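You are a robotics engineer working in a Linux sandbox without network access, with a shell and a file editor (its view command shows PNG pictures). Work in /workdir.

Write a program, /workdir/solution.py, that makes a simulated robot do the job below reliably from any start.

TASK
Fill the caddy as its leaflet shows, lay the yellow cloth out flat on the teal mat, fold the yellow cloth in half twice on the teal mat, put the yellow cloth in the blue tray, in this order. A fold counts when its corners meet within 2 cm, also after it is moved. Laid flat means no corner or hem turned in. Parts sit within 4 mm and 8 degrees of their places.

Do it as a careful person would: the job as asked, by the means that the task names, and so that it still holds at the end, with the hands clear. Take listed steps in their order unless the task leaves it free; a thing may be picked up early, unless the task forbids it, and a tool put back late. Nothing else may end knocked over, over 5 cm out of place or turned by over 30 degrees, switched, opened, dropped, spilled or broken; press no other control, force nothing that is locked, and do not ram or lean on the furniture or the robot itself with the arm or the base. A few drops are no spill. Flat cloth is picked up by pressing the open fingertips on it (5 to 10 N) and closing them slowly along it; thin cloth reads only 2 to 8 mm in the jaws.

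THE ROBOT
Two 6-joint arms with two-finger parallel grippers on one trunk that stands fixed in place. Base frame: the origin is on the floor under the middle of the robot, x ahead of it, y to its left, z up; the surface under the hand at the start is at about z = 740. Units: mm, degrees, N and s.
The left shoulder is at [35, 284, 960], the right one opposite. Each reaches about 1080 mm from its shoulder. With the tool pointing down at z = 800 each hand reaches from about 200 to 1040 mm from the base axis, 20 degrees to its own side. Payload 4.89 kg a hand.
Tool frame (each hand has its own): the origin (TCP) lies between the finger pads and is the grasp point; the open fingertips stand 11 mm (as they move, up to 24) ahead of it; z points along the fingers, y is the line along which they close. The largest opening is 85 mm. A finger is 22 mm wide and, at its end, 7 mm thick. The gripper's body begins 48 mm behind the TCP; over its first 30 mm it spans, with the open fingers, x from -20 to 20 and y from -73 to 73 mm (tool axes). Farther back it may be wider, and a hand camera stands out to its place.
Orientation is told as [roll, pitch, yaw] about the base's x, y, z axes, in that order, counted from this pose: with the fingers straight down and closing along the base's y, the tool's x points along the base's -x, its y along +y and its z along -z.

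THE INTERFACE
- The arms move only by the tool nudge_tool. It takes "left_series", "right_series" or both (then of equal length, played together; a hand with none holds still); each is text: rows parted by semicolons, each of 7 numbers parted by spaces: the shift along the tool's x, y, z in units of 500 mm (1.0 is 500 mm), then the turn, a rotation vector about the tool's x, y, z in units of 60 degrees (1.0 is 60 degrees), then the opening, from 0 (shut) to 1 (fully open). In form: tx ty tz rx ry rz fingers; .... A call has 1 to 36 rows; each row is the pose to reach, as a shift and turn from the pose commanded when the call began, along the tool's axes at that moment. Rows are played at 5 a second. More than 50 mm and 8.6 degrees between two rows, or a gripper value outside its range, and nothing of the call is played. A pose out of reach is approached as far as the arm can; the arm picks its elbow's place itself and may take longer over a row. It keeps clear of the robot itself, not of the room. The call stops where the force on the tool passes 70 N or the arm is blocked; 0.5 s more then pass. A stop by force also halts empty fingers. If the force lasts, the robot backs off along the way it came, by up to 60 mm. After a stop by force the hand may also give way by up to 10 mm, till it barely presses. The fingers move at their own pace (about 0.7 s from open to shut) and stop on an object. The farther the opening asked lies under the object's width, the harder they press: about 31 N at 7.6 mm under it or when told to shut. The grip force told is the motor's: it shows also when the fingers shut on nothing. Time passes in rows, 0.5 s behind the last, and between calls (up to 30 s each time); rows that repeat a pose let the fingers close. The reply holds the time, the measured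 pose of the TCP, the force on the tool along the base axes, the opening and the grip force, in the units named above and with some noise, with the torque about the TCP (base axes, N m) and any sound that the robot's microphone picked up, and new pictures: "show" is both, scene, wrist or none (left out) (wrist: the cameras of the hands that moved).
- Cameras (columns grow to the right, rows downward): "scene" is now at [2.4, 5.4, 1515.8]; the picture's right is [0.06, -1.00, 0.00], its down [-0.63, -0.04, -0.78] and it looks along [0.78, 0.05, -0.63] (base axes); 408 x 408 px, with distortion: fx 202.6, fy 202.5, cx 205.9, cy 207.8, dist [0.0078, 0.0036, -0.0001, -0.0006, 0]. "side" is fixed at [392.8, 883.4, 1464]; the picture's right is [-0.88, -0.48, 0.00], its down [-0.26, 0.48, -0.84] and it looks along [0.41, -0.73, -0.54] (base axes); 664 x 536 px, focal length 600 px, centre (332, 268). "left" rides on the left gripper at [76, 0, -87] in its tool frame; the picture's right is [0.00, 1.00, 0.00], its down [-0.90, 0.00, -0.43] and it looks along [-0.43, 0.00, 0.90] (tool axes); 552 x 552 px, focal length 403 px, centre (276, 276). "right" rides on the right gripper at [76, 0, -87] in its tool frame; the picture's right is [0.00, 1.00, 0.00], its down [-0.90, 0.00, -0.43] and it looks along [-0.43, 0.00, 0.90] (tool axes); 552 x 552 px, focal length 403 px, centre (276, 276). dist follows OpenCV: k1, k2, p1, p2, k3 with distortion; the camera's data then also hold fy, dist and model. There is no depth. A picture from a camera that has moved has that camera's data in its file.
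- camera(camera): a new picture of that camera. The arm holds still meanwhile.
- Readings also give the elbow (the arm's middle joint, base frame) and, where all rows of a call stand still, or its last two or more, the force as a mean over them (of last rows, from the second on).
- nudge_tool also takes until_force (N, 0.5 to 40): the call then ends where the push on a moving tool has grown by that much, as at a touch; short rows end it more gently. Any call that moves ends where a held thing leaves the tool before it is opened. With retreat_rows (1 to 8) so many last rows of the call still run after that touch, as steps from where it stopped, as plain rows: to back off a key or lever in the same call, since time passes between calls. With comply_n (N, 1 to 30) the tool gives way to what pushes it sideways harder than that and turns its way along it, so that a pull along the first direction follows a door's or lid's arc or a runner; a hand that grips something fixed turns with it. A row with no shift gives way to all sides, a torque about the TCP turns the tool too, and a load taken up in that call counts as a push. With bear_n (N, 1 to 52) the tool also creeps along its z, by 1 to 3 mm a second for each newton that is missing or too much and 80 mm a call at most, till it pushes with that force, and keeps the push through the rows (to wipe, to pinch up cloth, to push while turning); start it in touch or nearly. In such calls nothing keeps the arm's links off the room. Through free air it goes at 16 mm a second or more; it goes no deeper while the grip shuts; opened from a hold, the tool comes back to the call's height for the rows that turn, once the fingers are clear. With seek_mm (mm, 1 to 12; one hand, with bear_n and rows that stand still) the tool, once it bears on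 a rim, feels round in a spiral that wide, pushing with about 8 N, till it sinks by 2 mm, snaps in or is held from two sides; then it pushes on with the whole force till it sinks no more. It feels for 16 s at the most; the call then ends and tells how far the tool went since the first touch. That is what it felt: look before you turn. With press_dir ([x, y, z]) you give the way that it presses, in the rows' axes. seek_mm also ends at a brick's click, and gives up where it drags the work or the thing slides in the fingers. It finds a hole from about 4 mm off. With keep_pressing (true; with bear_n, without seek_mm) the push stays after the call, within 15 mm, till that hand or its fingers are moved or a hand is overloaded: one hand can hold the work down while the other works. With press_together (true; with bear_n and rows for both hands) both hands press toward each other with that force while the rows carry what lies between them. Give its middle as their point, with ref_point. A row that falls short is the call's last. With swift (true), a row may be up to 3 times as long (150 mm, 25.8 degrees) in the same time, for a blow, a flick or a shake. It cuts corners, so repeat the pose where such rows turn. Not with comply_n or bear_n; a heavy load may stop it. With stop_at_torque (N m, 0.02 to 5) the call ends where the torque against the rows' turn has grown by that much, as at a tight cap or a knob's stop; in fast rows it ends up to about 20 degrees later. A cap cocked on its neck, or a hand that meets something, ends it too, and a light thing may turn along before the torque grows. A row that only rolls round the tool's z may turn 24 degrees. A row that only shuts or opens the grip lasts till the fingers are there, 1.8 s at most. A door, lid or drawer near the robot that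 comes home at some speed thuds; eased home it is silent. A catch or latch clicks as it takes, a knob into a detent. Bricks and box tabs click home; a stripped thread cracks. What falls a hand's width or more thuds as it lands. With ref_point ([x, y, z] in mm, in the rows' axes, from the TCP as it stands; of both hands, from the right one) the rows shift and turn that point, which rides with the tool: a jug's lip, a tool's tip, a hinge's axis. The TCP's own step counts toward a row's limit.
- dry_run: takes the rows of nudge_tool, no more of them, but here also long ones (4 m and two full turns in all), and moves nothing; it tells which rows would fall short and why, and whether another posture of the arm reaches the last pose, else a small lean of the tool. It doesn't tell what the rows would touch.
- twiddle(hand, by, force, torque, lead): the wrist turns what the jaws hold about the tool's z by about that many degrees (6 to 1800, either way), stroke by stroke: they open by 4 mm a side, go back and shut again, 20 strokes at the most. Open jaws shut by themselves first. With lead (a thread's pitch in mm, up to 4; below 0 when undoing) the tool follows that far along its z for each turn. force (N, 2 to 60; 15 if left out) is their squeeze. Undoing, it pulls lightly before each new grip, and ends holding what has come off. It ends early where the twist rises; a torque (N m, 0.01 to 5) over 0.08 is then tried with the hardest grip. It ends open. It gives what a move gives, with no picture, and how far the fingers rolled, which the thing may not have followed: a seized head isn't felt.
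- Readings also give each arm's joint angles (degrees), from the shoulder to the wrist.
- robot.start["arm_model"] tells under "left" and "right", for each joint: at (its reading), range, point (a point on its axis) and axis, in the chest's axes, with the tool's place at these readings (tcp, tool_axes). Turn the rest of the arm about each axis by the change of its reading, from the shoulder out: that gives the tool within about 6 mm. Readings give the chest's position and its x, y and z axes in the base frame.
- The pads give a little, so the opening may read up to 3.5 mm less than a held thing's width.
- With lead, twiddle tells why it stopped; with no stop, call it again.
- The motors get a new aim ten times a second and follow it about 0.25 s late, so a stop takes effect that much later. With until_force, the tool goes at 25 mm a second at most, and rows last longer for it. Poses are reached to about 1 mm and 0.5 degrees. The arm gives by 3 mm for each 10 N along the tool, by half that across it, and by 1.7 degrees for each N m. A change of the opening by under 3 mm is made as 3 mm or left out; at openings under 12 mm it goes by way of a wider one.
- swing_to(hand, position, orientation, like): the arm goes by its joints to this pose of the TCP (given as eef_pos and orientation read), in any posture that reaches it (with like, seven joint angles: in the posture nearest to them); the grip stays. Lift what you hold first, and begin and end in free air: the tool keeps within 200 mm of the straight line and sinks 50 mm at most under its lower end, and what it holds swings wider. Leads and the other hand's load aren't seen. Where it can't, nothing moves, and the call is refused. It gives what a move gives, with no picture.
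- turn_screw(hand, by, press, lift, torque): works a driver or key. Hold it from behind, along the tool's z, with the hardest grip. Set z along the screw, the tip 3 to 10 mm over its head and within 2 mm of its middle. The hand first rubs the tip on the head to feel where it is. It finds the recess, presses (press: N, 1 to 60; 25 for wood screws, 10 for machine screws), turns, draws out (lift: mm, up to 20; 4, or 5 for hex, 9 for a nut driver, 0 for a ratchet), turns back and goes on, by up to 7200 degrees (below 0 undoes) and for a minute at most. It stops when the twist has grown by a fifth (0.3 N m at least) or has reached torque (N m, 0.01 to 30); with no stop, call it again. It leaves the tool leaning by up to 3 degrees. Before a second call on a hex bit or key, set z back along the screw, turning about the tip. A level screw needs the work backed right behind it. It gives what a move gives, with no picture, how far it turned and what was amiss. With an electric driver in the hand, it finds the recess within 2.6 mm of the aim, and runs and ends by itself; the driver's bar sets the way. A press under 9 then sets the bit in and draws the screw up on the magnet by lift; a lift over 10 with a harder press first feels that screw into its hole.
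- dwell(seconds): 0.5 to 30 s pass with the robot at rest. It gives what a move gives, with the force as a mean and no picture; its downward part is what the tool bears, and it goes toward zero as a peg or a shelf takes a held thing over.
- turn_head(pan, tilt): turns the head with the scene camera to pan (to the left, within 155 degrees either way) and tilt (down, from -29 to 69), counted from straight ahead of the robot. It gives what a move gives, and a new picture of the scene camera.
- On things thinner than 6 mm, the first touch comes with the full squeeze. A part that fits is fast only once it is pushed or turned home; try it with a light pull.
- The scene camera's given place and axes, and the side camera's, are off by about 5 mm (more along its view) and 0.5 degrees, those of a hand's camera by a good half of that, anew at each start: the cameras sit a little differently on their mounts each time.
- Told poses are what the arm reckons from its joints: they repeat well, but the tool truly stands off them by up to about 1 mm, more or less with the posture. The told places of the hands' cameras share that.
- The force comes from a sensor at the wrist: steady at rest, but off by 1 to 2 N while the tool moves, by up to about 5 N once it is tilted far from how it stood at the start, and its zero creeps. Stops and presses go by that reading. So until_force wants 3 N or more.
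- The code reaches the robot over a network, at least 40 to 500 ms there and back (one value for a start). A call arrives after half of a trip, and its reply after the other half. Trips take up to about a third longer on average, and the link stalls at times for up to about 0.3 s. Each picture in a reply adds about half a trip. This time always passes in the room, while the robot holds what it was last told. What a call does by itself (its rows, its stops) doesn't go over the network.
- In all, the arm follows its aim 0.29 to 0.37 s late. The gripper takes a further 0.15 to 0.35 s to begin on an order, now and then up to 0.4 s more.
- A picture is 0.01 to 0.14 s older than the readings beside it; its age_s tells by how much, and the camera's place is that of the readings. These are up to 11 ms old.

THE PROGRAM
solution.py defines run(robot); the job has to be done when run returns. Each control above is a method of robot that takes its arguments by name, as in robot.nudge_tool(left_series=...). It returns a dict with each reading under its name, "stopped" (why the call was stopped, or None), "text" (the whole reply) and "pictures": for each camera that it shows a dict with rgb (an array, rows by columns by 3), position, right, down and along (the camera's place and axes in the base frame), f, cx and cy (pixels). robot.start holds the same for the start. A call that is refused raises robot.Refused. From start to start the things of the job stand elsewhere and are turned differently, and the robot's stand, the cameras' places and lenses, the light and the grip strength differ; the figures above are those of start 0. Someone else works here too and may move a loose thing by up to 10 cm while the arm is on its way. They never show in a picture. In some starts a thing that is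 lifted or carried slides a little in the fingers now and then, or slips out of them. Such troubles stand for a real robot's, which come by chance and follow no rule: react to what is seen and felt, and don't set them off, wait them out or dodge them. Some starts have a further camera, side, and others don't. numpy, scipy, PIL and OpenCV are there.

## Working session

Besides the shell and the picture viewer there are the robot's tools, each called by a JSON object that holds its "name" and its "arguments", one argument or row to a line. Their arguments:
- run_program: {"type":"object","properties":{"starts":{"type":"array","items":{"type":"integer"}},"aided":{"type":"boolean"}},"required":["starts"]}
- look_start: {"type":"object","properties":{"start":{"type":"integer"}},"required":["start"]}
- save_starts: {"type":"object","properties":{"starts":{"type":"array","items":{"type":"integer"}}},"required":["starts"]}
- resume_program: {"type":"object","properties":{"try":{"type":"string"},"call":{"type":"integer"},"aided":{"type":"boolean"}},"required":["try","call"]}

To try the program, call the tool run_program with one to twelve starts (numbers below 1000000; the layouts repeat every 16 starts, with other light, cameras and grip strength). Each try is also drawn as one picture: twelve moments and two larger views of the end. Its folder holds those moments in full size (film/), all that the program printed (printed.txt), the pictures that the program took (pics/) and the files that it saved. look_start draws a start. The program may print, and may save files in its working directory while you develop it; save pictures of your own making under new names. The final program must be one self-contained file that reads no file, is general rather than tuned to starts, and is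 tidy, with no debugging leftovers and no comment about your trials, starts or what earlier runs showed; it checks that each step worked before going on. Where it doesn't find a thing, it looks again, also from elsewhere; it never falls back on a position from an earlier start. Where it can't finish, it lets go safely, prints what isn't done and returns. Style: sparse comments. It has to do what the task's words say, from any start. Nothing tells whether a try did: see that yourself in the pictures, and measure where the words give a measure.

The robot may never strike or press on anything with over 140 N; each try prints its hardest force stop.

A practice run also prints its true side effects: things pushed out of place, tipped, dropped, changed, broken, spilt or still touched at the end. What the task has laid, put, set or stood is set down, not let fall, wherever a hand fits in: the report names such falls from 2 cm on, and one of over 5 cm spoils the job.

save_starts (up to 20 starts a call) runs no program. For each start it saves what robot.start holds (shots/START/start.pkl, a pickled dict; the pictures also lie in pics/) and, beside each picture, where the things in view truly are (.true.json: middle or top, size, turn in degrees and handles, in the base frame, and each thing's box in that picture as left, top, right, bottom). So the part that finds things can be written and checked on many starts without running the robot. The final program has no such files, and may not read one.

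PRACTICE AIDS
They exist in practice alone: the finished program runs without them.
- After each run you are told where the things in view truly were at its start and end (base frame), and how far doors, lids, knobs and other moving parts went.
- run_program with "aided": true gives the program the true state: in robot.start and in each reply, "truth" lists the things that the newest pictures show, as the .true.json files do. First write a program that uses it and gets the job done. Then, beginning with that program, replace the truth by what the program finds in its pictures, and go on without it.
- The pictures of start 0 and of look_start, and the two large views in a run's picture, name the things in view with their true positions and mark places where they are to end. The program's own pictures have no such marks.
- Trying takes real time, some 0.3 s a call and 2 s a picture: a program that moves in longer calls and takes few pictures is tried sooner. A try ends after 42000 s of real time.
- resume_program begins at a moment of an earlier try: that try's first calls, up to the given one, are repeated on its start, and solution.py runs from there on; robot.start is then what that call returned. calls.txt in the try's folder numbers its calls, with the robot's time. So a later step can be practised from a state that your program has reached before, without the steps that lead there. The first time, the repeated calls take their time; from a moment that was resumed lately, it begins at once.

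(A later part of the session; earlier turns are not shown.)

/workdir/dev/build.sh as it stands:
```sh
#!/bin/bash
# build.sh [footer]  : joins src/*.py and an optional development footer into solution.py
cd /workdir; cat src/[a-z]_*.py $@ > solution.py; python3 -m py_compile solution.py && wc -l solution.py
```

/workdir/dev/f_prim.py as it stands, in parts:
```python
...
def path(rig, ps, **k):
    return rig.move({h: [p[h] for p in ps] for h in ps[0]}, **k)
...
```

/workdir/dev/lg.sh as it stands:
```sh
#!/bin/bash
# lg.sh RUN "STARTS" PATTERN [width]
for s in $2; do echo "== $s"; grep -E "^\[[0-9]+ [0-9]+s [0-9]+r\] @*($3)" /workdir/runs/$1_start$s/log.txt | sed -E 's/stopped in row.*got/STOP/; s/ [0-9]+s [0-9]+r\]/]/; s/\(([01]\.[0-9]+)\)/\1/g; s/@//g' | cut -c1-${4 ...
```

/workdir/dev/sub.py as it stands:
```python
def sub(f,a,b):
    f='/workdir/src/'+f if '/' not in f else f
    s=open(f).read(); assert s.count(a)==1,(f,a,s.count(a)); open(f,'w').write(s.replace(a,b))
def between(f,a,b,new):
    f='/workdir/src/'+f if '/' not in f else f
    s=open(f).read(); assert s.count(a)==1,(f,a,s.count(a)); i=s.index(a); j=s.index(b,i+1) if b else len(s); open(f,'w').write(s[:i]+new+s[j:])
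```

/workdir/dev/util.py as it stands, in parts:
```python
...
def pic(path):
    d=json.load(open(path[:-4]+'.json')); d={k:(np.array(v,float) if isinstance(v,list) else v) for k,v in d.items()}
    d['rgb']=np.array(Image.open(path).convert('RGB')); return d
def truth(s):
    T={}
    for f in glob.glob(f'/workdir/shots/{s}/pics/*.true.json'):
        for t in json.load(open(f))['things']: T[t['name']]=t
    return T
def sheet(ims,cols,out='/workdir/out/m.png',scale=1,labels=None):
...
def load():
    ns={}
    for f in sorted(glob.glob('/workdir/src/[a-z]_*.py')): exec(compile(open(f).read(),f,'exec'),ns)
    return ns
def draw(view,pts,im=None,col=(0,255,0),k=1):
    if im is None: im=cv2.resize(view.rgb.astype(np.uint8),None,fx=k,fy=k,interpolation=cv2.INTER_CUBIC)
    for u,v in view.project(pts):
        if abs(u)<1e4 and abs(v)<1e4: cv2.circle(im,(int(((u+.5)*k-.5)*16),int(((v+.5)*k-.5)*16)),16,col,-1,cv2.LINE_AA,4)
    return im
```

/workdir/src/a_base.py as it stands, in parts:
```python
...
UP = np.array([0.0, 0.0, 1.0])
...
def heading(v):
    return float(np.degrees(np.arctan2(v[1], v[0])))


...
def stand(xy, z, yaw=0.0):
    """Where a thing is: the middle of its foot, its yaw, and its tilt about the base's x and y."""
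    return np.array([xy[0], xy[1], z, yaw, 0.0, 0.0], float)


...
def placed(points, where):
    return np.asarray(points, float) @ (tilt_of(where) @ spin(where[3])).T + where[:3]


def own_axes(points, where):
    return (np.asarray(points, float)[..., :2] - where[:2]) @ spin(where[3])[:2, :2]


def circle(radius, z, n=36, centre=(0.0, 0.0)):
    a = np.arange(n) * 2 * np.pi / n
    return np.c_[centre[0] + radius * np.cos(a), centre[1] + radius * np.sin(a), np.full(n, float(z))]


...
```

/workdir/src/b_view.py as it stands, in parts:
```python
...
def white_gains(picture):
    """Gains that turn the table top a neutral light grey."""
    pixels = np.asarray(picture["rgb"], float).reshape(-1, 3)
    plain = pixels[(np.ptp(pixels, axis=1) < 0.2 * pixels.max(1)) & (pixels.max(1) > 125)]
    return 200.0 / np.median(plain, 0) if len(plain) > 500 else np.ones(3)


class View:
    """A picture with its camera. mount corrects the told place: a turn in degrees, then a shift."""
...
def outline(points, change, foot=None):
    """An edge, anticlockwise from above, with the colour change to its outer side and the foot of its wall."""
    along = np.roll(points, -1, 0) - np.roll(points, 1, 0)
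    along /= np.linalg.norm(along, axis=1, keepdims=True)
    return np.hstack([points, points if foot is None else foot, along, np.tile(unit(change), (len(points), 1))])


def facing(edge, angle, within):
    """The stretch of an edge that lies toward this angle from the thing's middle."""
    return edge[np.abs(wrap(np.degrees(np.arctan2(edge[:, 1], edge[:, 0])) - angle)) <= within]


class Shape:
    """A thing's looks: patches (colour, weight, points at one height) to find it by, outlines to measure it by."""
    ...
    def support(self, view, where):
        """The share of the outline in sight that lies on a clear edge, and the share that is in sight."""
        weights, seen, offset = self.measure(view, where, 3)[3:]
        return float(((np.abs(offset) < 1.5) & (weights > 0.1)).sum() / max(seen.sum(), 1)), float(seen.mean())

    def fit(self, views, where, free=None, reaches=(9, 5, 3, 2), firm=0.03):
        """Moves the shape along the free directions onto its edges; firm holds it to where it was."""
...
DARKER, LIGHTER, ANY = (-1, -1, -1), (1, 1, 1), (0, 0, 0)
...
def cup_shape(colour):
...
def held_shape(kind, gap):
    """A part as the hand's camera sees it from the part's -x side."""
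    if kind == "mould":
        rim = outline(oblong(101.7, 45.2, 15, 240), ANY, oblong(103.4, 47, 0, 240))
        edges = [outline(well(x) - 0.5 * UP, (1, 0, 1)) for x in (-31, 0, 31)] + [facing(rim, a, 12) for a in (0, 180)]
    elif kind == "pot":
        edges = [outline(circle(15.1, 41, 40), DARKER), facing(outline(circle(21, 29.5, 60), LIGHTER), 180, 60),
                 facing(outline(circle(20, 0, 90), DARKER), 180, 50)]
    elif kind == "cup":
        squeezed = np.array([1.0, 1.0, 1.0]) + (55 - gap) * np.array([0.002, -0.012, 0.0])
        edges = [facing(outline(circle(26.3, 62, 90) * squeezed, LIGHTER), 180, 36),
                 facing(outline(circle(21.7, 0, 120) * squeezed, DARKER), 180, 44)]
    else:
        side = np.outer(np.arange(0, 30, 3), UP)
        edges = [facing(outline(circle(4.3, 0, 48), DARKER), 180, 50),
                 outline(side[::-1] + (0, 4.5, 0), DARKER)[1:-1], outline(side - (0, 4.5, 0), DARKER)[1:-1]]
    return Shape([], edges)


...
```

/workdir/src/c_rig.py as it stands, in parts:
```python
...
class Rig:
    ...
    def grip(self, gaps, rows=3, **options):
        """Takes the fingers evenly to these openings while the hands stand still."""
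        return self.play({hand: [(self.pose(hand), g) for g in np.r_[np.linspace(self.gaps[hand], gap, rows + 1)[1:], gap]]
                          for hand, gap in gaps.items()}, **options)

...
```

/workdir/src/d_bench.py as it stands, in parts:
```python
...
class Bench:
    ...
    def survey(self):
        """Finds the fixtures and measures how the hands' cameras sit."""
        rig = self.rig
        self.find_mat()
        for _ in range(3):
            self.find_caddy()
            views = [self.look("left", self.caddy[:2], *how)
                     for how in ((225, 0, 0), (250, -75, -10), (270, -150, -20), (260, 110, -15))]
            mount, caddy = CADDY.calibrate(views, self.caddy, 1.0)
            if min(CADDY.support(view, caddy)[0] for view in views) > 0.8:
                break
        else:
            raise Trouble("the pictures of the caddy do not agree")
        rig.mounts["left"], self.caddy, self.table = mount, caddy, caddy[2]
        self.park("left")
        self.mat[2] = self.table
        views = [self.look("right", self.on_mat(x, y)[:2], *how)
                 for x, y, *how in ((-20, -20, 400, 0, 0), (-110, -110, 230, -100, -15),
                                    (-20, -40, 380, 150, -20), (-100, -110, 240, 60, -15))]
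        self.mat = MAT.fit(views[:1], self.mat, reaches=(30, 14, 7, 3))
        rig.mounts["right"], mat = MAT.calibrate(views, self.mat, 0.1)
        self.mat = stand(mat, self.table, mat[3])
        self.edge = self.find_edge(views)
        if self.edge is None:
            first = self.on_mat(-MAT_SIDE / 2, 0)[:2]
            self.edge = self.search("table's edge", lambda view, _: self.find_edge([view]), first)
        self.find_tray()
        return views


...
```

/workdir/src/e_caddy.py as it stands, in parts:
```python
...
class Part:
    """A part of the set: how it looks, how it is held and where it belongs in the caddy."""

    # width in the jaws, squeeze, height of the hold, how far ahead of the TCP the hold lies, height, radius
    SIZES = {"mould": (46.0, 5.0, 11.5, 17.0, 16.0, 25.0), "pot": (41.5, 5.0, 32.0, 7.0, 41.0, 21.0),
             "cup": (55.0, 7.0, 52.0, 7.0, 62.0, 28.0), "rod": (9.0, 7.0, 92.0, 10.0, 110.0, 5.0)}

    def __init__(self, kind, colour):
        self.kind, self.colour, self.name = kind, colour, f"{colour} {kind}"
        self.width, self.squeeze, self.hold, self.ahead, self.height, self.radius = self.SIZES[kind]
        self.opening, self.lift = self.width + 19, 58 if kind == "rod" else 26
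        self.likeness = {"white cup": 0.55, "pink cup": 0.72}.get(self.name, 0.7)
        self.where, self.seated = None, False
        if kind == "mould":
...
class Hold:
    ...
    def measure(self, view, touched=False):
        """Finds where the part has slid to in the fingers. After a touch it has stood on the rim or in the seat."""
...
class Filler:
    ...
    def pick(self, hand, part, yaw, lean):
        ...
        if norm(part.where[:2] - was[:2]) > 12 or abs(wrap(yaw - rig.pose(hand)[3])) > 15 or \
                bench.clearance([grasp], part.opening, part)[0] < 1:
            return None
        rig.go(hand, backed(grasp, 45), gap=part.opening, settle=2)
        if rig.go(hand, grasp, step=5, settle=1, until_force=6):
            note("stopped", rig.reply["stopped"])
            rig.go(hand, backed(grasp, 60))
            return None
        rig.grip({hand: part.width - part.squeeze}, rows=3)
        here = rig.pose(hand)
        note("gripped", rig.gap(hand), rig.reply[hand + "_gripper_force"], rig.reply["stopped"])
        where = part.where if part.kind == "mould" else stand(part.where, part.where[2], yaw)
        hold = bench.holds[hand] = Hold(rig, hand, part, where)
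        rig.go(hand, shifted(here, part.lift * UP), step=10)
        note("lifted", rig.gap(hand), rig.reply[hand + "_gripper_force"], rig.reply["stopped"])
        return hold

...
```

View /workdir/out/m.png

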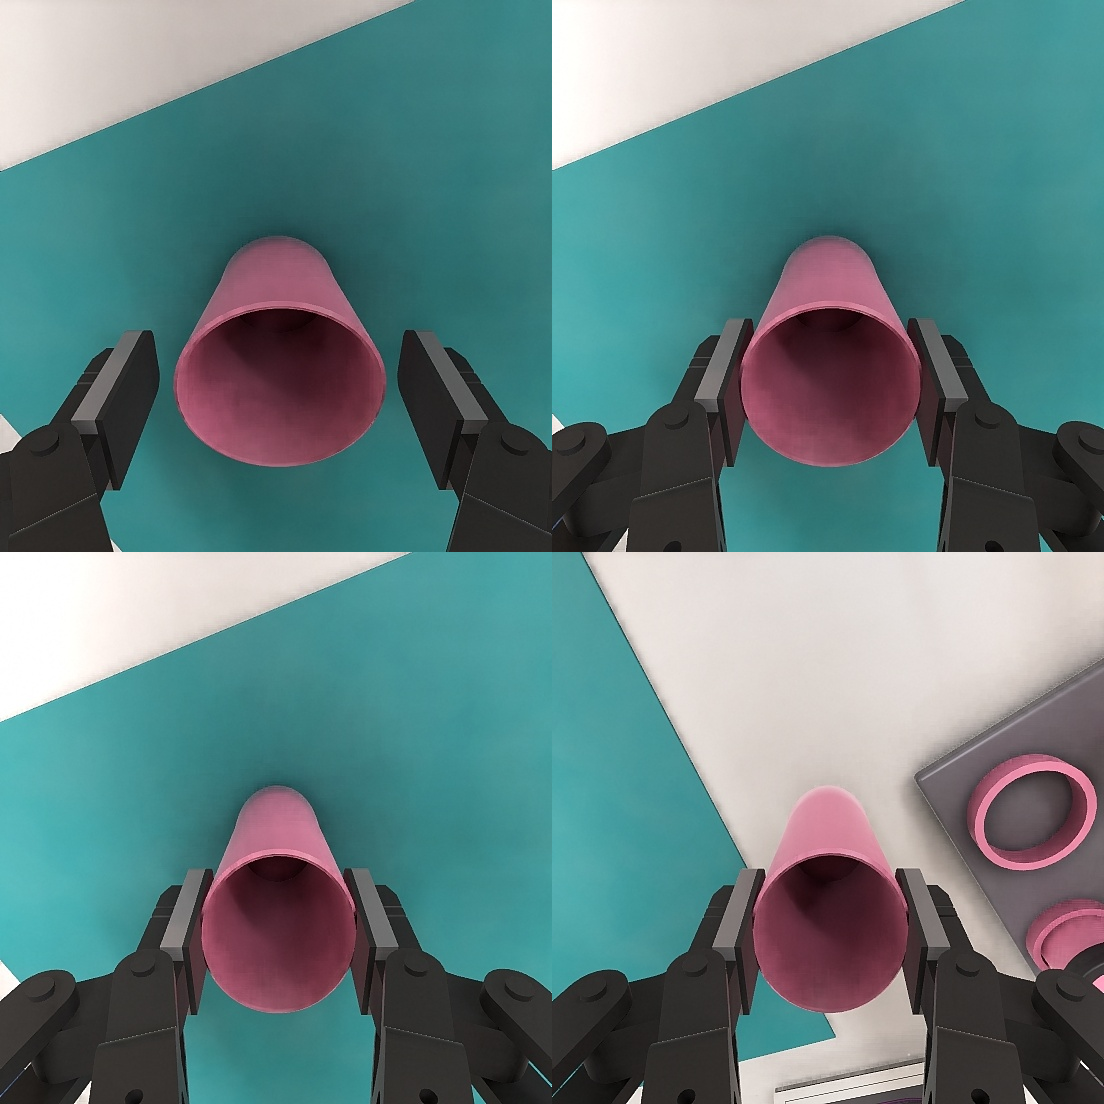

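```bash
cd /workdir && cat > dev/t_cup.py <<'E'
import sys,json,pickle; sys.path.insert(0,'/workdir/dev')
from util import *
N=load(); globals().update(N); N['note']=lambda *a,**k: print(*a)
np.set_printoptions(precision=2,suppress=True)
s=pickle.load(open('/workdir/runs/047_start37/state.pkl','rb')) if glob.glob('/workdir/runs/047_start37/state.pkl') else None
print(open('/workdir/runs/047_start37/log.txt').readline()[:300])
mount=np.array(eval(sys.argv[1]))
g=white_gains(pic('/workdir/runs/047_start37/pics/000_left.png'))
fs=sorted(glob.glob('/workdir/runs/048_start37/pics/*_left.png')); gaps=[74.4,48.4,46.5,44,41.9,41.9,41.5,41.5]
ims=[]
for f,gap in list(zip(fs,gaps))[:5]:
    v=View(pic(f),g,mount,gap); yaw=heading(-v.told_axes[:,1]); yaw=heading(np.cross(v.told_axes[:,0],-UP)*1.0)
    if gap>70: w=cup_shape('pink').fit([v],stand((707,56.5),742,yaw)); print(w)
    best=[]
    for sx in np.arange(.96,1.07,.01):
        for sy in np.arange(.7,1.03,.02):
            sq=np.array([sx,sy,1]); sh=Shape([],[outline(circle(26.3,62,90)*sq,LIGHTER)])
            ww=sh.fit([v],w,[X,Y],(4,2)); m=sh.measure(v,ww,3); best.append(((m[3]*np.exp(-(m[5]/1.0)**2)).sum()/max(m[4].sum(),1),sx,sy,ww))
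    b=max(best,key=lambda t:t[0]); print(gap,'rim',np.array(b[:3]),own_axes(b[3],w))
    best=[]
    for sx in np.arange(.9,1.1,.01):
        for sy in np.arange(.7,1.03,.02):
            sq=np.array([sx,sy,1]); sh=Shape([],[facing(outline(circle(21.7,0,120)*sq,ANY),180,70)])
            m=sh.measure(v,b[3],3); best.append(((m[3]*np.exp(-(m[5]/1.0)**2)).sum()/max(m[4].sum(),1),sx,sy))
    print('   foot',np.array(max(best)))
    hs=held_shape('cup',min(gap,55)); ims.append(draw(v,placed(hs.top,w),k=2)[400:1000,250:850]); print('   support',hs.support(v,w))
sheet([ims[0],ims[1],ims[4]],3,scale=.7)
E
head -3 runs/047_start37/log.txt | cut -c1-250
```

```text
[24 54s 47r] {'left': [-0.2, -0.1, 0.1, -0.4, 0.8, 2.1], 'right': [0 , 0.1, 0.1, 2.6, 0.2, -2.1]} [820.6 100.1 740.3 -0.2 0 0 ] [894.4 521.1 740.3 104.1 0 0 ] [730.3 -234.9 740.3 -0.1 0 0 ] -240.5 | 
[27 59s 51r] bring purple mould left True 0 350 104 [756 160.6 742.3 350.1] | 
[29 62s 54r] seen [-0.8 -0.6 0 0.3] | 
```

```bash
cd /workdir && python3 dev/t_cup.py "[-0.2, -0.1, 0.1, -0.4, 0.8, 2.1]" | tail -n +2; bash dev/lg.sh 047 "37 41" 'bring|grip|lift|carr|hold|LOST|stopp|down|confirm' 150 | grep -A14 -E "==|bring .* cup" | cut -c1-150 | head -120
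```

```text
[707.68  56.45 742.   160.13   0.     0.  ]
74.4 rim [0.37 1.   1.  ] [-0.08  0.3 ]
   foot [0.09 1.   0.96]
   support (0.2708333333333333, 1.0)
48.4 rim [0.49 1.01 0.9 ] [-0.26  0.13]
   foot [0.12 0.98 0.88]
   support (0.36, 1.0)
46.5 rim [0.53 1.   0.88] [-0.18  0.25]
   foot [0.12 0.95 0.9 ]
   support (0.36, 1.0)
44 rim [0.54 1.   0.84] [-0.17  0.42]
   foot [0.19 1.   0.78]
   support (0.3148148148148148, 1.0)
41.9 rim [0.52 1.   0.82] [-0.26  0.5 ]
   foot [0.2  1.   0.74]
   support (0.35185185185185186, 1.0)
== 37
[27] bring purple mould left True 0 350 104 [756 160.6 742.3 350.1] | 
[32] gripped 45.9 25.0 None | 
[33] lifted 45.9 25.0 None | 
[35] carried 45.9 25.1 | 
[35] hold 0.69 [0.1 0.2 0 0.8 0 0 ] | 
[37] down [0.1 -0.2 -0.1] [0.7 -0.4 0.5] | 
[40] confirm 0.94 [0.5 -0.3 0 -0.6] | 
[40] bring white pot left True 0 0 434 [705.7 236.6 742.3 0 ] | 
[45] gripped 41.9 21.4 None | 
[46] lifted 41.9 20.8 None | 
[48] carried 41.9 21.3 | 
[48] hold 1.0 [-0.6 -0.3 0 0 0 0 ] | 
[50] down [-0.5 -0.1 0 ] [0.4 -0.5 1.3] | 
[53] confirm 1.0 [-0.4 -0.3 0 0 ] | 
--
[66] bring white cup left True 0 340 414 [799.4 -57.5 742.3 0 ] | 
[71] gripped 42.8 16.2 None | 
[72] lifted 49.3 2.5 stopped in row 2 (left hand): the held thing left the tool; the commanded pose is now the measured one | 
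[74] carried 49.3 2.6 | 
[74] hold 0.96 [1.5 -0.2 0 0 0 0 ] | 
[76] down [0 0.4 -3.3] [0.1 0.2 -0.4] | 
[79] confirm 0.66 [-0.4 -0.2 0 0 ] | 
[79] bring pink cup left True 0 340 334 [706.6 57 742.3 0 ] | 
[84] gripped 49.3 5.0 stopped in row 4 (left hand): the held thing left the tool; the commanded pose is now the measured one | 
[85] lifted 49.3 3.3 None | 
[86] stopped stopped in row 8 (left hand): the held thing left the tool; the commanded pose is now the measured one | 
[86] LOST [766.8 192.8 789.1 -22.2 -0 0 ] | 
== 41
[27] bring purple mould left True 17 386 332 [885.3 -44.6 742.9 205.9] | 
[32] gripped 45.6 19.4 None | 
[33] lifted 45.6 19.9 None | 
[35] carried 45.6 19.4 | 
[35] hold 0.74 [-0.7 0.1 0 0 0 0 ] | 
[37] down [-0.2 -0.1 -0.3] [-0.4 0.1 0.5] | 
[40] confirm 0.69 [-3.1 1.3 0 0.5] | 
[40] bring purple mould left True 0 332 331 [890.7 452.2 752.9 152 ] | 
[42] bring purple mould left True 0 332 151 [889.5 452.7 752.9 332.1] | 
[44] bring purple mould left True 0 332 331 [893.2 450.8 752.9 152 ] | 
[46] bring purple mould left True 0 332 151 [889.5 452.8 752.9 332.1] | 
[51] gripped 45.9 19.5 None | 
[52] lifted 45.9 19.8 None | 
[55] carried 45.6 19.8 | 
--
[86] bring white cup left True 0 340 372 [762.8 -40.9 742.9 0 ] | 
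[91] gripped 50.0 4.2 None | 
[92] lifted 57.5 0.0 stopped in row 4 (left hand): the held thing left the tool; the commanded pose is now the measured one | 
[92] LOST [762.5 -40.3 768 -20 0 0 ] | 
[94] bring white cup left True 0 340 372 [764.9 -43 742.9 0 ] | 
[99] gripped 49.1 3.6 None | 
[100] lifted 49.1 2.8 None | 
[102] carried 49.1 3.0 | 
[102] hold 0.94 [-0.1 -0.7 0 0 0 0 ] | 
[104] down [-0.4 -0.4 -0.4] [0.2 0.3 0.3] | 
[107] confirm 0.9 [-0.3 -0 0 0 ] | 
[107] bring pink cup left True 0 340 362 [823.8 47.5 742.9 0 ] | 
[112] gripped 49.7 3.7 None | 
[113] lifted 49.1 3.7 None | 
[114] stopped stopped in row 10 (left hand): the held thing left the tool; the commanded pose is now the measured one | 
[114] LOST [884.5 231.5 788.5 -6.5 -0.2 -0.1] | 
```

View /workdir/out/m.png

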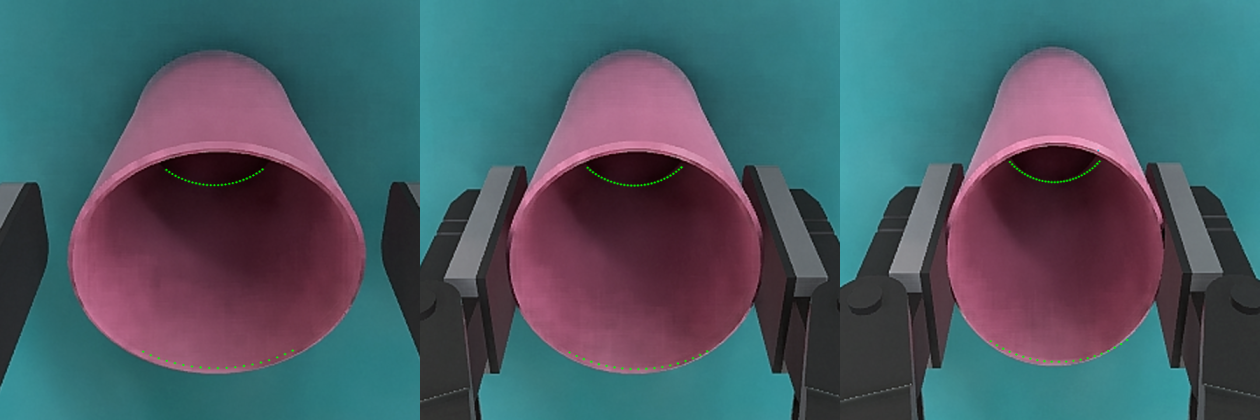

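```bash
cd /workdir && sed -i 's/yaw=heading(np.cross(v.told_axes\[:,0\],-UP)\*1.0)/yaw=heading(np.cross(v.told_axes[:,0],UP))/' dev/t_cup.py && PYTHONPATH=dev python3 - <<'E'
from sub import *
sub('src/b_view.py','squeezed = np.array([1.0, 1.0, 1.0]) + (55 - gap) * np.array([0.002, -0.012, 0.0])','squeezed = np.array([1.0, 1 - 0.015 * max(55 - gap, 0), 1.0])')
E
python3 dev/t_cup.py "[-0.2, -0.1, 0.1, -0.4, 0.8, 2.1]" | tail -n +3
```

```text
[707.68  56.45 742.   -19.87   0.     0.  ]
74.4 rim [0.37 1.   1.  ] [ 0.08 -0.3 ]
   foot [0.8  1.03 1.02]
   support (0.9166666666666666, 1.0)
48.4 rim [0.49 1.01 0.9 ] [ 0.26 -0.13]
   foot [0.66 1.03 0.88]
   support (0.98, 1.0)
46.5 rim [0.53 1.   0.88] [ 0.18 -0.25]
   foot [0.73 1.02 0.88]
   support (0.96, 1.0)
44 rim [0.54 1.   0.84] [ 0.17 -0.42]
   foot [0.86 1.02 0.82]
   support (0.9444444444444444, 1.0)
41.9 rim [0.52 1.   0.82] [ 0.26 -0.5 ]
   foot [0.93 1.02 0.78]
   support (0.8518518518518519, 1.0)
```

View /workdir/out/m.png

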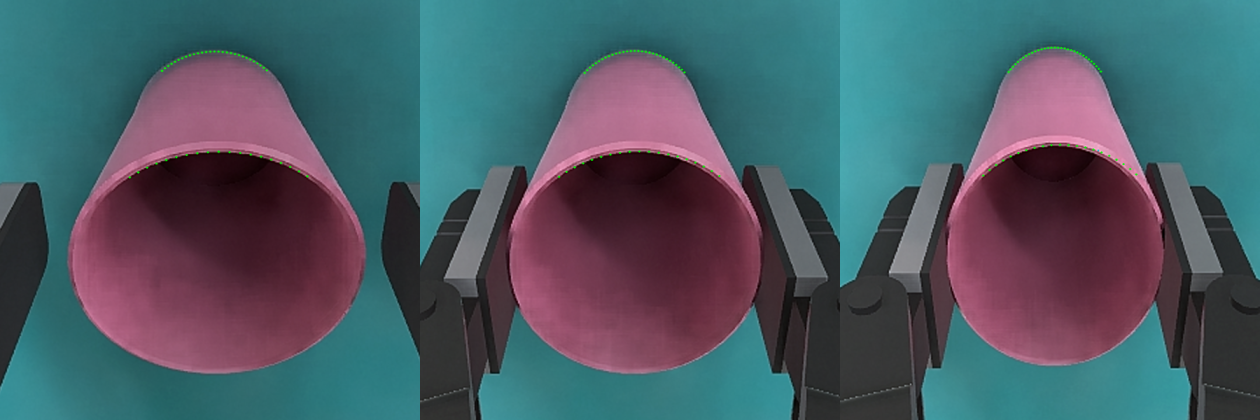

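```bash
cd /workdir && python3 - <<'E'
import glob,json,re
for d in sorted(glob.glob('runs/0[2-4]*_start*')):
    try: L=open(d+'/log.txt').read().split('\n')
    except: continue
    if not any('] LOST' in l for l in L): continue
    R={r['n']:r for r in map(json.loads,open(d+'/truth.jsonl'))}
    part=None
    for l in L:
        if '] bring' in l: part=' '.join(l.split('] ')[1].split()[1:4])
        if '] LOST' in l:
            n=int(l[1:].split()[0]); h=part.split()[-1]
            print(d[5:],part,n,[(R[k][h+'_finger_gap'],R[k][h+'_gripper_force'],round(R[k][h+'_eef_pos'][2])) for k in range(n-3,n+1) if h+'_finger_gap' in R[k]],[s[:60] for s in R[n]['say'] if 'ound' in s or 'heard' in s])
E
grep -c "" runs/047_start40/log.txt; bash dev/lg.sh 047 "40" 'SETBACK|FILLED|DONE|flat|fold|redo|LOST' 140 | head -40
```

```text
034_start11 purple mould right 38 [(45.6, 26.4, 796), (40.8, 0.1, 781), (40.8, 0.2, 782)] []
034_start6 pink cup left 98 [(74.4, 0.0, 845), (74.4, 0.0, 801), (49.5, 2.3, 800), (48.3, 0.1, 826)] []
035_start2 white cup left 85 [(74.5, 0.1, 802), (49.6, 2.5, 802), (45.9, 1.9, 828), (47.6, 0.0, 848)] []
035_start2 white cup left 111 [(74.5, 0.1, 847), (74.5, 0.1, 802), (49.3, 2.2, 803), (57.7, 0.1, 828)] []
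035_start3 purple mould left 45 [(65.1, 0.1, 816), (65.1, 0.0, 769), (41.3, 0.1, 769), (41.3, 0.2, 796)] []
042_start18 pink cup left 85 [(74.0, 0.1, 846), (74.0, 0.1, 801), (49.2, 3.8, 802), (48.0, 0.4, 827)] []
042_start22 purple mould left 38 [(65.2, 0.1, 772), (46.5, 15.6, 773), (46.5, 15.5, 798), (41.2, 0.1, 816)] []
047_start35 white cup left 82 [(74.5, 0.1, 846), (74.5, 0.1, 801), (43.5, 13.6, 803), (48.5, 0.3, 829)] []
047_start37 pink cup left 86 [(74.4, 0.2, 801), (49.3, 5.0, 802), (49.3, 3.3, 828), (48.0, 0.0, 849)] []
047_start38 white cup left 89 [(74.3, 0.1, 846), (74.3, 0.0, 801), (50.8, 12.9, 800), (48.4, 0.1, 826)] []
047_start38 white cup left 97 [(74.3, 0.1, 846), (74.3, 0.1, 801), (50.0, 2.8, 801), (58.0, 0.1, 827)] []
047_start38 pink cup left 120 [(74.1, 0.0, 845), (74.1, 0.0, 801), (49.6, 7.2, 801), (48.0, 0.0, 826)] []
047_start38 pink cup left 128 [(74.1, 0.0, 845), (74.1, 0.0, 801), (50.0, 9.8, 801), (48.0, 0.1, 827)] []
047_start38 pink cup left 136 [(74.1, 0.0, 846), (74.1, 0.0, 801), (50.8, 6.3, 801), (58.0, 0.1, 827)] []
047_start41 white cup left 92 [(74.5, 0.0, 846), (74.5, 0.0, 802), (50.0, 4.2, 803), (57.5, 0.0, 828)] []
047_start41 pink cup left 114 [(74.0, 0.1, 802), (49.7, 3.7, 804), (49.1, 3.7, 828), (48.1, 0.0, 849)] []
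403
== 40
[120] FILLED | 
[366] SETBACK the layers have shifted | 
[425] SETBACK the arm falls short | 
[751] DONE | 
```

```bash
cd /workdir && ls dev/f_*; cat dev/f_fill.py 2>/dev/null; PYTHONPATH=dev python3 - <<'E'
from sub import *
sub('src/e_caddy.py','"cup": (55.0, 7.0, 52.0','"cup": (55.0, 16.0, 52.0')
sub('src/e_caddy.py','''        rig.grip({hand: part.width - part.squeeze}, rows=3)
''','''        for _ in range(3):
            if not rig.grip({hand: part.width - part.squeeze}, rows=3):
                break
''')
E
python3 - <<'E'
import json
for s,ns in ((38,range(86,98)),(41,range(90,93))):
    R={r['n']:r for r in map(json.loads,open(f'/workdir/runs/047_start{s}/truth.jsonl'))}
    for n in ns:
        r=R[n]
        if 'left_finger_gap' in r: print(s,n,r['name'],r['left_finger_gap'],r['left_gripper_force'],r['left_eef_pos'],[x[:150] for x in r['say'] if x])
E
```

```text
dev/f_all.py
dev/f_common.py
dev/f_data.py
dev/f_fill.py
dev/f_prim.py
dev/f_twice.py
dev/f_x.py
dev/f_y.py
dev/f_z.py
def run(robot):
    try:
        bench = Bench(Spy(robot))
        views = bench.survey()
        note(bench.rig.mounts, bench.mat, bench.caddy, bench.tray)
        Filler(bench).run(views)
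        bench.park("left")
        note("DONE")
    except Exception:
        note(_tb.format_exc()); print(_tb.format_exc()[-300:])
38 86 nudge_tool 74.3 0.1 [689.3, 346.6, 846.4] []
38 87 nudge_tool 74.3 0.0 [688.4, 346.5, 800.6] []
38 88 nudge_tool 50.8 12.9 [688.5, 346.4, 800.5] ['stopped in row 4 (left hand): the held thing left the tool; the commanded pose is now the measured one']
38 89 nudge_tool 48.4 0.1 [688.4, 346.4, 826.4] ['stopped in row 4 (left hand): the held thing left the tool; the commanded pose is now the measured one']
38 90 nudge_tool 85.3 0.1 [651.5, 342.4, 988.5] []
38 92 nudge_tool 85.3 0.0 [688.1, 347.1, 860.5] []
38 94 nudge_tool 74.3 0.1 [688.5, 345.1, 846.0] []
38 95 nudge_tool 74.3 0.1 [688.8, 345.5, 801.4] []
38 96 nudge_tool 50.0 2.8 [688.8, 345.6, 801.1] ['stopped in row 4 (left hand): the held thing left the tool; the commanded pose is now the measured one']
38 97 nudge_tool 58.0 0.1 [688.8, 345.5, 826.9] ['stopped in row 4 (left hand): the held thing left the tool; the commanded pose is now the measured one']
41 90 nudge_tool 74.5 0.0 [762.9, -40.1, 802.2] []
41 91 nudge_tool 50.0 4.2 [762.9, -40.0, 803.3] []
41 92 nudge_tool 57.5 0.0 [762.6, -40.3, 828.4] ['stopped in row 4 (left hand): the held thing left the tool; the commanded pose is now the measured one']
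```

```bash
cd /workdir && dev/build.sh dev/f_common.py dev/f_fill.py
```

```text
2043 solution.py
```

{"name": "run_program", "arguments": {
  "starts": [37,38,41,35,2,18],
  "aided": true
}}

```text
start 37: the program ran to its end; ended at 256 s after 128 calls; force stops 0; side effects: none; picture: runs/049_start37/film.png
truly, at the start (base frame, mm): pouring caddy middle [894.0, 521.0, 762.0], turned 104.0 degrees; three-well mould middle [755.0, 160.0, 750.0], turned -10.0 degrees; pink silicone cup middle [707.0, 57.0, 773.0], turned -32.0 degrees; pink mica pot middle [969.0, 168.0, 762.0], turned 134.0 degrees; pink stirring rod middle [652.0, 350.0, 800.0], turned -8.0 degrees; white silicone cup middle [799.0, -57.0, 773.0], turned -155.0 degrees; white mica pot middle [705.0, 236.0, 762.0], turned 54.0 degrees; white stirring rod middle [660.0, 406.0, 800.0], turned -8.0 degrees; yellow cloth middle [975.0, -199.0, 758.0], its own corners [[913.0, -185.0, 741.0], [937.0, -309.0, 741.0], [969.0, -299.0, 741.0], [1067.0, -85.0, 741.0]], 31% lying open; teal mat top [820.0, 100.0, 742.0], turned -90.0 degrees; pour tray top [730.0, -235.0, 744.0], turned -90.0 degrees; rod block middle [656.0, 378.0, 757.0], turned -98.0 degrees; blue tray middle [730.0, -235.0, 751.0], turned -90.0 degrees
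truly, at the end (base frame, mm): pouring caddy middle [894.0, 521.0, 762.0], turned 104.0 degrees; three-well mould middle [940.0, 532.0, 760.0], turned 103.0 degrees; pink silicone cup middle [872.0, 434.0, 783.0], turned -53.0 degrees; pink mica pot middle [960.0, 450.0, 772.0], turned 108.0 degrees; pink stirring rod middle [851.0, 485.0, 807.0], turned -4.0 degrees; white silicone cup middle [835.0, 586.0, 783.0], turned -80.0 degrees; white mica pot middle [919.0, 616.0, 772.0], turned 127.0 degrees; white stirring rod middle [840.0, 533.0, 807.0], turned 5.0 degrees; yellow cloth middle [975.0, -199.0, 758.0], its own corners [[913.0, -185.0, 741.0], [937.0, -309.0, 741.0], [969.0, -299.0, 741.0], [1067.0, -85.0, 741.0]], 31% lying open; teal mat top [820.0, 100.0, 742.0], turned -90.0 degrees; pour tray top [730.0, -235.0, 744.0], turned -90.0 degrees; rod block middle [656.0, 378.0, 757.0], turned -98.0 degrees; blue tray middle [730.0, -235.0, 751.0], turned -90.0 degrees

start 38: the program ran to its end; ended at 264 s after 119 calls; force stops 0; side effects: none; picture: runs/049_start38/film.png
truly, at the start (base frame, mm): pouring caddy middle [906.0, 602.0, 762.0], turned -97.0 degrees; three-well mould middle [874.0, 244.0, 750.0], turned -80.0 degrees; pink silicone cup middle [783.0, 276.0, 773.0], turned 179.0 degrees; pink mica pot middle [906.0, 110.0, 762.0], turned -49.0 degrees; pink stirring rod middle [685.0, 500.0, 800.0], turned -28.0 degrees; white silicone cup middle [688.0, 347.0, 773.0], turned -108.0 degrees; white mica pot middle [723.0, 63.0, 762.0], turned -12.0 degrees; white stirring rod middle [712.0, 550.0, 800.0], turned -28.0 degrees; yellow cloth middle [959.0, -151.0, 762.0], its own corners [[894.0, -136.0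, 741.0], [931.0, -242.0, 756.0], [1002.0, -158.0, 767.0], [1000.0, -22.0, 741.0]], 25% lying open; teal mat top [820.0, 200.0, 742.0], turned -90.0 degrees; pour tray top [730.0, -135.0, 744.0], turned -90.0 degrees; blue tray middle [730.0, -135.0, 751.0], turned -90.0 degrees; rod block middle [698.0, 525.0, 757.0], turned -118.0 degrees
truly, at the end (base frame, mm): pouring caddy middle [906.0, 602.0, 762.0], turned -97.0 degrees; three-well mould middle [860.0, 607.0, 760.0], turned -97.0 degrees; pink silicone cup middle [957.0, 674.0, 783.0], turned -137.0 degrees; pink mica pot middle [870.0, 693.0, 772.0], turned 14.0 degrees; pink stirring rod middle [959.0, 619.0, 807.0], turned 105.0 degrees; white silicone cup middle [939.0, 519.0, 783.0], turned -85.0 degrees; white mica pot middle [849.0, 521.0, 772.0], turned 61.0 degrees; white stirring rod middle [953.0, 573.0, 807.0], turned 95.0 degrees; yellow cloth middle [959.0, -151.0, 762.0], its own corners [[894.0, -136.0, 741.0], [931.0, -242.0, 756.0], [1002.0, -158.0, 767.0], [1000.0, -22.0, 741.0]], 25% lying open; teal mat top [820.0, 200.0, 742.0], turned -90.0 degrees; pour tray top [730.0, -135.0, 744.0], turned -90.0 degrees; rod block middle [698.0, 524.0, 757.0], turned -118.0 degrees; blue tray middle [730.0, -135.0, 751.0], turned -90.0 degrees

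start 41: the program ran to its end; ended at 259 s after 119 calls; force stops 0; side effects: none; picture: runs/049_start41/film.png
truly, at the start (base frame, mm): pouring caddy middle [871.0, 410.0, 762.0], turned 151.0 degrees; three-well mould middle [885.0, -43.0, 750.0], turned -154.0 degrees; pink silicone cup middle [823.0, 49.0, 773.0], turned -89.0 degrees; pink mica pot middle [836.0, 208.0, 762.0], turned -71.0 degrees; pink stirring rod middle [677.0, 318.0, 800.0], turned 17.0 degrees; white silicone cup middle [763.0, -40.0, 773.0], turned -80.0 degrees; white mica pot middle [896.0, 91.0, 762.0], turned 126.0 degrees; white stirring rod middle [661.0, 372.0, 800.0], turned 17.0 degrees; yellow cloth middle [960.0, -227.0, 759.0], its own corners [[908.0, -252.0, 744.0], [992.0, -316.0, 742.0], [963.0, -274.0, 775.0], [976.0, -96.0, 741.0]], 27% lying open; teal mat top [820.0, 100.0, 742.0], turned -90.0 degrees; pour tray top [730.0, -235.0, 744.0], turned -90.0 degrees; rod block middle [669.0, 345.0, 757.0], turned -73.0 degrees; blue tray middle [730.0, -235.0, 751.0], turned -90.0 degrees
truly, at the end (base frame, mm): pouring caddy middle [871.0, 410.0, 762.0], turned 151.0 degrees; three-well mould middle [893.0, 452.0, 760.0], turned 151.0 degrees; pink silicone cup middle [919.0, 336.0, 783.0], turned -52.0 degrees; pink mica pot middle [969.0, 410.0, 772.0], turned -100.0 degrees; pink stirring rod middle [867.0, 355.0, 807.0], turned 19.0 degrees; white silicone cup middle [782.0, 411.0, 783.0], turned -49.0 degrees; white mica pot middle [818.0, 493.0, 772.0], turned 137.0 degrees; white stirring rod middle [826.0, 379.0, 807.0], turned 39.0 degrees; yellow cloth middle [960.0, -227.0, 759.0], its own corners [[908.0, -252.0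, 744.0], [992.0, -316.0, 742.0], [963.0, -274.0, 775.0], [976.0, -96.0, 741.0]], 27% lying open; teal mat top [820.0, 100.0, 742.0], turned -90.0 degrees; pour tray top [730.0, -235.0, 744.0], turned -90.0 degrees; rod block middle [669.0, 345.0, 757.0], turned -73.0 degrees; blue tray middle [730.0, -235.0, 751.0], turned -90.0 degrees

start 35: the program ran to its end; ended at 310 s after 131 calls; force stops 0; side effects: none; picture: runs/049_start35/film.png
truly, at the start (base frame, mm): pouring caddy middle [857.0, 603.0, 762.0], turned 168.0 degrees; three-well mould middle [876.0, 88.0, 750.0], turned -162.0 degrees; pink silicone cup middle [886.0, 303.0, 773.0], turned 136.0 degrees; pink mica pot middle [726.0, 116.0, 762.0], turned -56.0 degrees; pink stirring rod middle [634.0, 433.0, 800.0], turned -1.0 degrees; white silicone cup middle [675.0, 349.0, 773.0], turned -83.0 degrees; white mica pot middle [735.0, 225.0, 762.0], turned 131.0 degrees; white stirring rod middle [635.0, 489.0, 800.0], turned -1.0 degrees; yellow cloth middle [959.0, -214.0, 761.0], its own corners [[880.0, -217.0, 741.0], [910.0, -323.0, 752.0], [971.0, -279.0, 795.0], [999.0, -83.0, 741.0]], 30% lying open; teal mat top [820.0, 150.0, 742.0], turned -90.0 degrees; pour tray top [730.0, -185.0, 744.0], turned -90.0 degrees; rod block middle [634.0, 461.0, 757.0], turned -91.0 degrees; blue tray middle [730.0, -185.0, 751.0], turned -90.0 degrees
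truly, at the end (base frame, mm): pouring caddy middle [857.0, 603.0, 762.0], turned 168.0 degrees; three-well mould middle [867.0, 650.0, 760.0], turned 168.0 degrees; pink silicone cup middle [925.0, 546.0, 783.0], turned 154.0 degrees; pink mica pot middle [951.0, 631.0, 772.0], turned -27.0 degrees; pink stirring rod middle [870.0, 549.0, 807.0], turned 17.0 degrees; white silicone cup middle [772.0, 578.0, 783.0], turned -62.0 degrees; white mica pot middle [782.0, 668.0, 772.0], turned 160.0 degrees; white stirring rod middle [823.0, 560.0, 807.0], turned 8.0 degrees; yellow cloth middle [959.0, -214.0, 761.0], its own corners [[880.0, -217.0, 741.0], [910.0, -323.0, 752.0], [971.0, -279.0, 795.0], [999.0, -83.0, 741.0]], 30% lying open; teal mat top [820.0, 150.0, 742.0], turned -90.0 degrees; pour tray top [730.0, -185.0, 744.0], turned -90.0 degrees; rod block middle [634.0, 461.0, 757.0], turned -91.0 degrees; blue tray middle [730.0, -185.0, 751.0], turned -90.0 degrees

start 2: the program ran to its end; ended at 80 s after 38 calls; force stops 0; side effects: none; picture: runs/049_start2/film.png
truly, at the start (base frame, mm): pouring caddy middle [872.0, 392.0, 762.0], turned -68.0 degrees; three-well mould middle [881.0, 78.0, 750.0], turned -19.0 degrees; pink silicone cup middle [729.0, 196.0, 773.0], turned -57.0 degrees; pink mica pot middle [854.0, -30.0, 762.0], turned -94.0 degrees; pink stirring rod middle [669.0, 284.0, 800.0], turned -21.0 degrees; white silicone cup middle [700.0, -109.0, 773.0], turned -5.0 degrees; white mica pot middle [870.0, 175.0, 762.0], turned -87.0 degrees; white stirring rod middle [689.0, 337.0, 800.0], turned -21.0 degrees; yellow cloth middle [958.0, -337.0, 766.0], its own corners [[901.0, -353.0, 746.0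], [967.0, -440.0, 749.0], [917.0, -349.0, 783.0], [956.0, -204.0, 741.0]], 22% lying open; teal mat top [820.0, 0.0, 742.0], turned -90.0 degrees; pour tray top [730.0, -335.0, 744.0], turned -90.0 degrees; rod block middle [679.0, 311.0, 757.0], turned -111.0 degrees; blue tray middle [730.0, -335.0, 751.0], turned -90.0 degrees
truly, at the end (base frame, mm): pouring caddy middle [872.0, 392.0, 762.0], turned -68.0 degrees; three-well mould middle [839.0, 119.0, 750.0], turned -18.0 degrees; pink silicone cup middle [729.0, 196.0, 773.0], turned -57.0 degrees; pink mica pot middle [854.0, -30.0, 762.0], turned -94.0 degrees; pink stirring rod middle [669.0, 284.0, 800.0], turned -21.0 degrees; white silicone cup middle [700.0, -109.0, 773.0], turned -5.0 degrees; white mica pot middle [870.0, 175.0, 762.0], turned -87.0 degrees; white stirring rod middle [689.0, 337.0, 800.0], turned -21.0 degrees; yellow cloth middle [958.0, -337.0, 766.0], its own corners [[901.0, -353.0, 746.0], [967.0, -440.0, 749.0], [917.0, -349.0, 783.0], [956.0, -204.0, 741.0]], 22% lying open; teal mat top [820.0, 0.0, 742.0], turned -90.0 degrees; pour tray top [730.0, -335.0, 744.0], turned -90.0 degrees; rod block middle [679.0, 311.0, 757.0], turned -111.0 degrees; blue tray middle [730.0, -335.0, 751.0], turned -90.0 degrees; caddy leaflet middle [1135.0, 338.0, 873.0], turned -88.0 degrees
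039, in run
    Filler(bench).run(views)
    ~~~~~~~~~~~~~~~~~^^^^^^^
  File "solution.py", line 900, in run
    self.bring(part)
    ~~~~~~~~~~^^^^^^
  File "solution.py", line 1042, in bring
    raise Trouble(f"the {part.name} is out of reach")
<run_path>.Trouble: the purple mould is out of reach

start 18: the program ran to its end; ended at 247 s after 125 calls; force stops 0; side effects: none; picture: runs/049_start18/film.png
truly, at the start (base frame, mm): pouring caddy middle [872.0, 392.0, 762.0], turned -68.0 degrees; three-well mould middle [881.0, 78.0, 750.0], turned -19.0 degrees; pink silicone cup middle [729.0, 196.0, 773.0], turned -57.0 degrees; pink mica pot middle [854.0, -30.0, 762.0], turned -94.0 degrees; pink stirring rod middle [669.0, 284.0, 800.0], turned -21.0 degrees; white silicone cup middle [700.0, -109.0, 773.0], turned -5.0 degrees; white mica pot middle [870.0, 175.0, 762.0], turned -87.0 degrees; white stirring rod middle [689.0, 337.0, 800.0], turned -21.0 degrees; yellow cloth middle [958.0, -337.0, 766.0], its own corners [[901.0, -353.0, 746.0], [967.0, -440.0, 749.0], [917.0, -349.0, 783.0], [956.0, -204.0, 741.0]], 22% lying open; teal mat top [820.0, 0.0, 742.0], turned -90.0 degrees; pour tray top [730.0, -335.0, 744.0], turned -90.0 degrees; rod block middle [679.0, 311.0, 757.0], turned -111.0 degrees; blue tray middle [730.0, -335.0, 751.0], turned -90.0 degrees
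truly, at the end (base frame, mm): pouring caddy middle [872.0, 392.0, 762.0], turned -68.0 degrees; three-well mould middle [829.0, 375.0, 760.0], turned -68.0 degrees; pink silicone cup middle [882.0, 479.0, 783.0], turned -69.0 degrees; pink mica pot middle [796.0, 454.0, 772.0], turned -118.0 degrees; pink stirring rod middle [909.0, 433.0, 807.0], turned -132.0 degrees; white silicone cup middle [940.0, 335.0, 783.0], turned -2.0 degrees; white mica pot middle [860.0, 295.0, 772.0], turned -115.0 degrees; white stirring rod middle [927.0, 388.0, 807.0], turned -169.0 degrees; yellow cloth middle [958.0, -337.0, 766.0], its own corners [[901.0, -353.0, 746.0], [967.0, -440.0, 749.0], [917.0, -349.0, 783.0], [956.0, -204.0, 741.0]], 22% lying open; teal mat top [820.0, 0.0, 742.0], turned -90.0 degrees; pour tray top [730.0, -335.0, 744.0], turned -90.0 degrees; rod block middle [679.0, 311.0, 757.0], turned -111.0 degrees; blue tray middle [730.0, -335.0, 751.0], turned -90.0 degrees
```

```bash
cd /workdir && cut -c1-200 runs/049_start2/log.txt | head -20; bash dev/lg.sh 049 "37 38 41 35 18" 'bring|grip|lift|hold|LOST|stopp|down|confirm' 100 | grep -A5 -E "bring .* cup" | grep -v '^--' | tr -d '\n' | sed 's/| \[[0-9]*\] bring/\nbring/g; s/\[[0-9]*\] //g' | cut -c1-260; grep -c LOST runs/049_*/log.txt; ls runs/049_start2/pics | tail
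```

```text
[24 56s 45r] {'left': [0.2, 0.2, -0.3, -0.2, -3.2, 3 ], 'right': [0 , 0.2, -0.3, -2 , -2.2, -2.1]} [820.4 1.4 741 0.2 0 0 ] [871.7 392.3 741 291.9 0 0 ] [730.4 -334.2 741 0.2 0 0 ] | 
[31 68s 55r] bring purple mould left True 0 341 292 [881.1 80 743 341.4] | 
[33 72s 58r] seen [-0 -1.4 0 -0 ] | 
[35 77s 62r] stopped stopped in row 10 (left hand): the force on the tool changed by as much as was asked; the commanded pose now lies on the row's line, as far along as the tool got | 
[36 78s 63r] bring purple mould left True 0 341 292 [881.1 78.6 743 341.4] | 
[38 79s 65r] seen [-42.6 40.7 0 0.8] | 
[38 79s 65r] Traceback (most recent call last):
 File "solution.py", line 2039, in run
 Filler(bench).run(views)
 ~~~~~~~~~~~~~~~~~^^^^^^^
 File "solution.py", line 900, in run
 self.bring(part)
 ~~~~~~~~~~^^^^^^
 File "solution.py", line 1042, in bring
 raise Trouble(f"the {part.name} is out of reach")
<run_path>.Trouble: the purple mould is out of reach
 | 
bring white cup left True 0 340 414 [799.4 -57.7 742.1 0 ] | gripped 41.9 11.4 None | lifted 41.5 10.1 None | hold 0.96 [-0.4 -0.2 0 0 0 0 ] | down [0.4 -0.5 0 ] [0.5 -0.1 0.9] | confirm True [0.3 -0.2 0 0 ] 
bring pink cup left True 0 340 334 [706.3 56.9 742.1 0 ] | gripped 41.9 11.4 None | lifted 41.9 10.9 None | stopped stopped in row 8 (left hand): the held thing left the tool; the commanded pose is now tLOST [765.9 192.6 786.2 -21.9 -0.4 -0 ] 
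bring pink cup left True 0 350 334 [748.7 141.4 742.1 0 ] | gripped 41.9 10.4 None | lifted 41.9 10.1 None | hold 0.98 [0.2 -1.6 3.3 0 -0.9 0.4] | down [0.1 -0.6 1 ] [-0.2 -0.4 1.1] | confirm True [0.2 -1.1 0 0 ] 
bring white cup left True 0 10 393 [686.8 346.7 742.8 0 ] | gripped 43.3 12.4 None | lifted 42.8 13.0 None | hold 0.93 [-0.3 -1 0 0 0 0 ] | down [0.6 -0.5 -0.1] [0.1 -0.5 1.4] | confirm True [-0 -0.3 0 0 ] 
bring pink cup left True 9 0 403 [782.7 276.1 742.8 0 ] | gripped 42.8 12.3 None | lifted 42.4 11.3 None | hold 0.93 [-0.2 -0.8 0 0 0 0 ] | down [0.3 -0.5 -0.2] [0.9 0.7 0.7] | confirm True [0.2 -0.8 0 0 ] 
bring white cup left True 0 340 371 [762.7 -40.9 743.3 0 ] | gripped 42.4 13.6 None | lifted 42.9 11.9 None | hold 0.93 [-0.1 -0.6 0 0 0 0 ] | down [0.4 -0.4 -0.1] [0.9 0.6 1.1] | confirm True [-0.3 0.2 0 0 ] 
bring pink cup left True 0 350 361 [823.9 112.5 743.3 0 ] | gripped 42.9 11.8 None | lifted 42.4 11.4 None | hold 1.0 [-0.3 -0.4 0 0 0 0 ] | down [0.6 0.2 -0.2] [0.2 0.1 0.9] | confirm True [0.6 -0.1 0 0 ] 
bring white cup left True 0 0 378 [675.3 349.6 742.7 0 ] | gripped 42.8 10.3 None | lifted 42.4 9.3 None | hold 0.96 [-0.2 -2.8 -0.5 0 -3.1 -0.8] | down [0.3 -0.9 -3 ] [0.6 -0.1 0.6] | confirm True [0.4 0.1 0 0 ] 
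bring pink cup left True 0 0 378 [886.7 305.1 742.7 0 ] | gripped 42.0 11.9 None | lifted 42.4 10.6 None | hold 0.94 [-0.1 -0.5 0 0 0 0 ] | down [0.5 0 -0 ] [0.7 0.3 -0.3] | confirm True [0.6 0.8 0 0 ] 
bring white cup left True 0 330 332 [699.7 -109.1 740.9 0 ] | gripped 42.0 12.7 None | lifted 42.4 9.8 None | hold 0.93 [-0.4 -0 0 0 0 0 ] | down [-0.1 0.3 0.1] [-0.2 -0.3 1.2] | confirm True [-0.2 0.6 0 0 ] 
bring pink cup left True 0 350 342 [727.2 195.9 740.9 0 ] | gripped 42.4 10.7 None | lifted 42.4 10.6 None | hold 0.98 [1 -3.1 -0.7 0 -3.4 0.4] | down [0 -0.6 -3.9] [0.3 0 0.1] | confirm True [0.1 -0.9 0 0 ] | 
runs/049_start18/log.txt:0
runs/049_start2/log.txt:0
runs/049_start35/log.txt:0
runs/049_start37/log.txt:1
runs/049_start38/log.txt:0
runs/049_start41/log.txt:0
035_left.json
035_left.png
038_left.json
038_left.png
040_left.json
040_left.png
043_left.json
043_left.png
049_left.json
049_left.png
```

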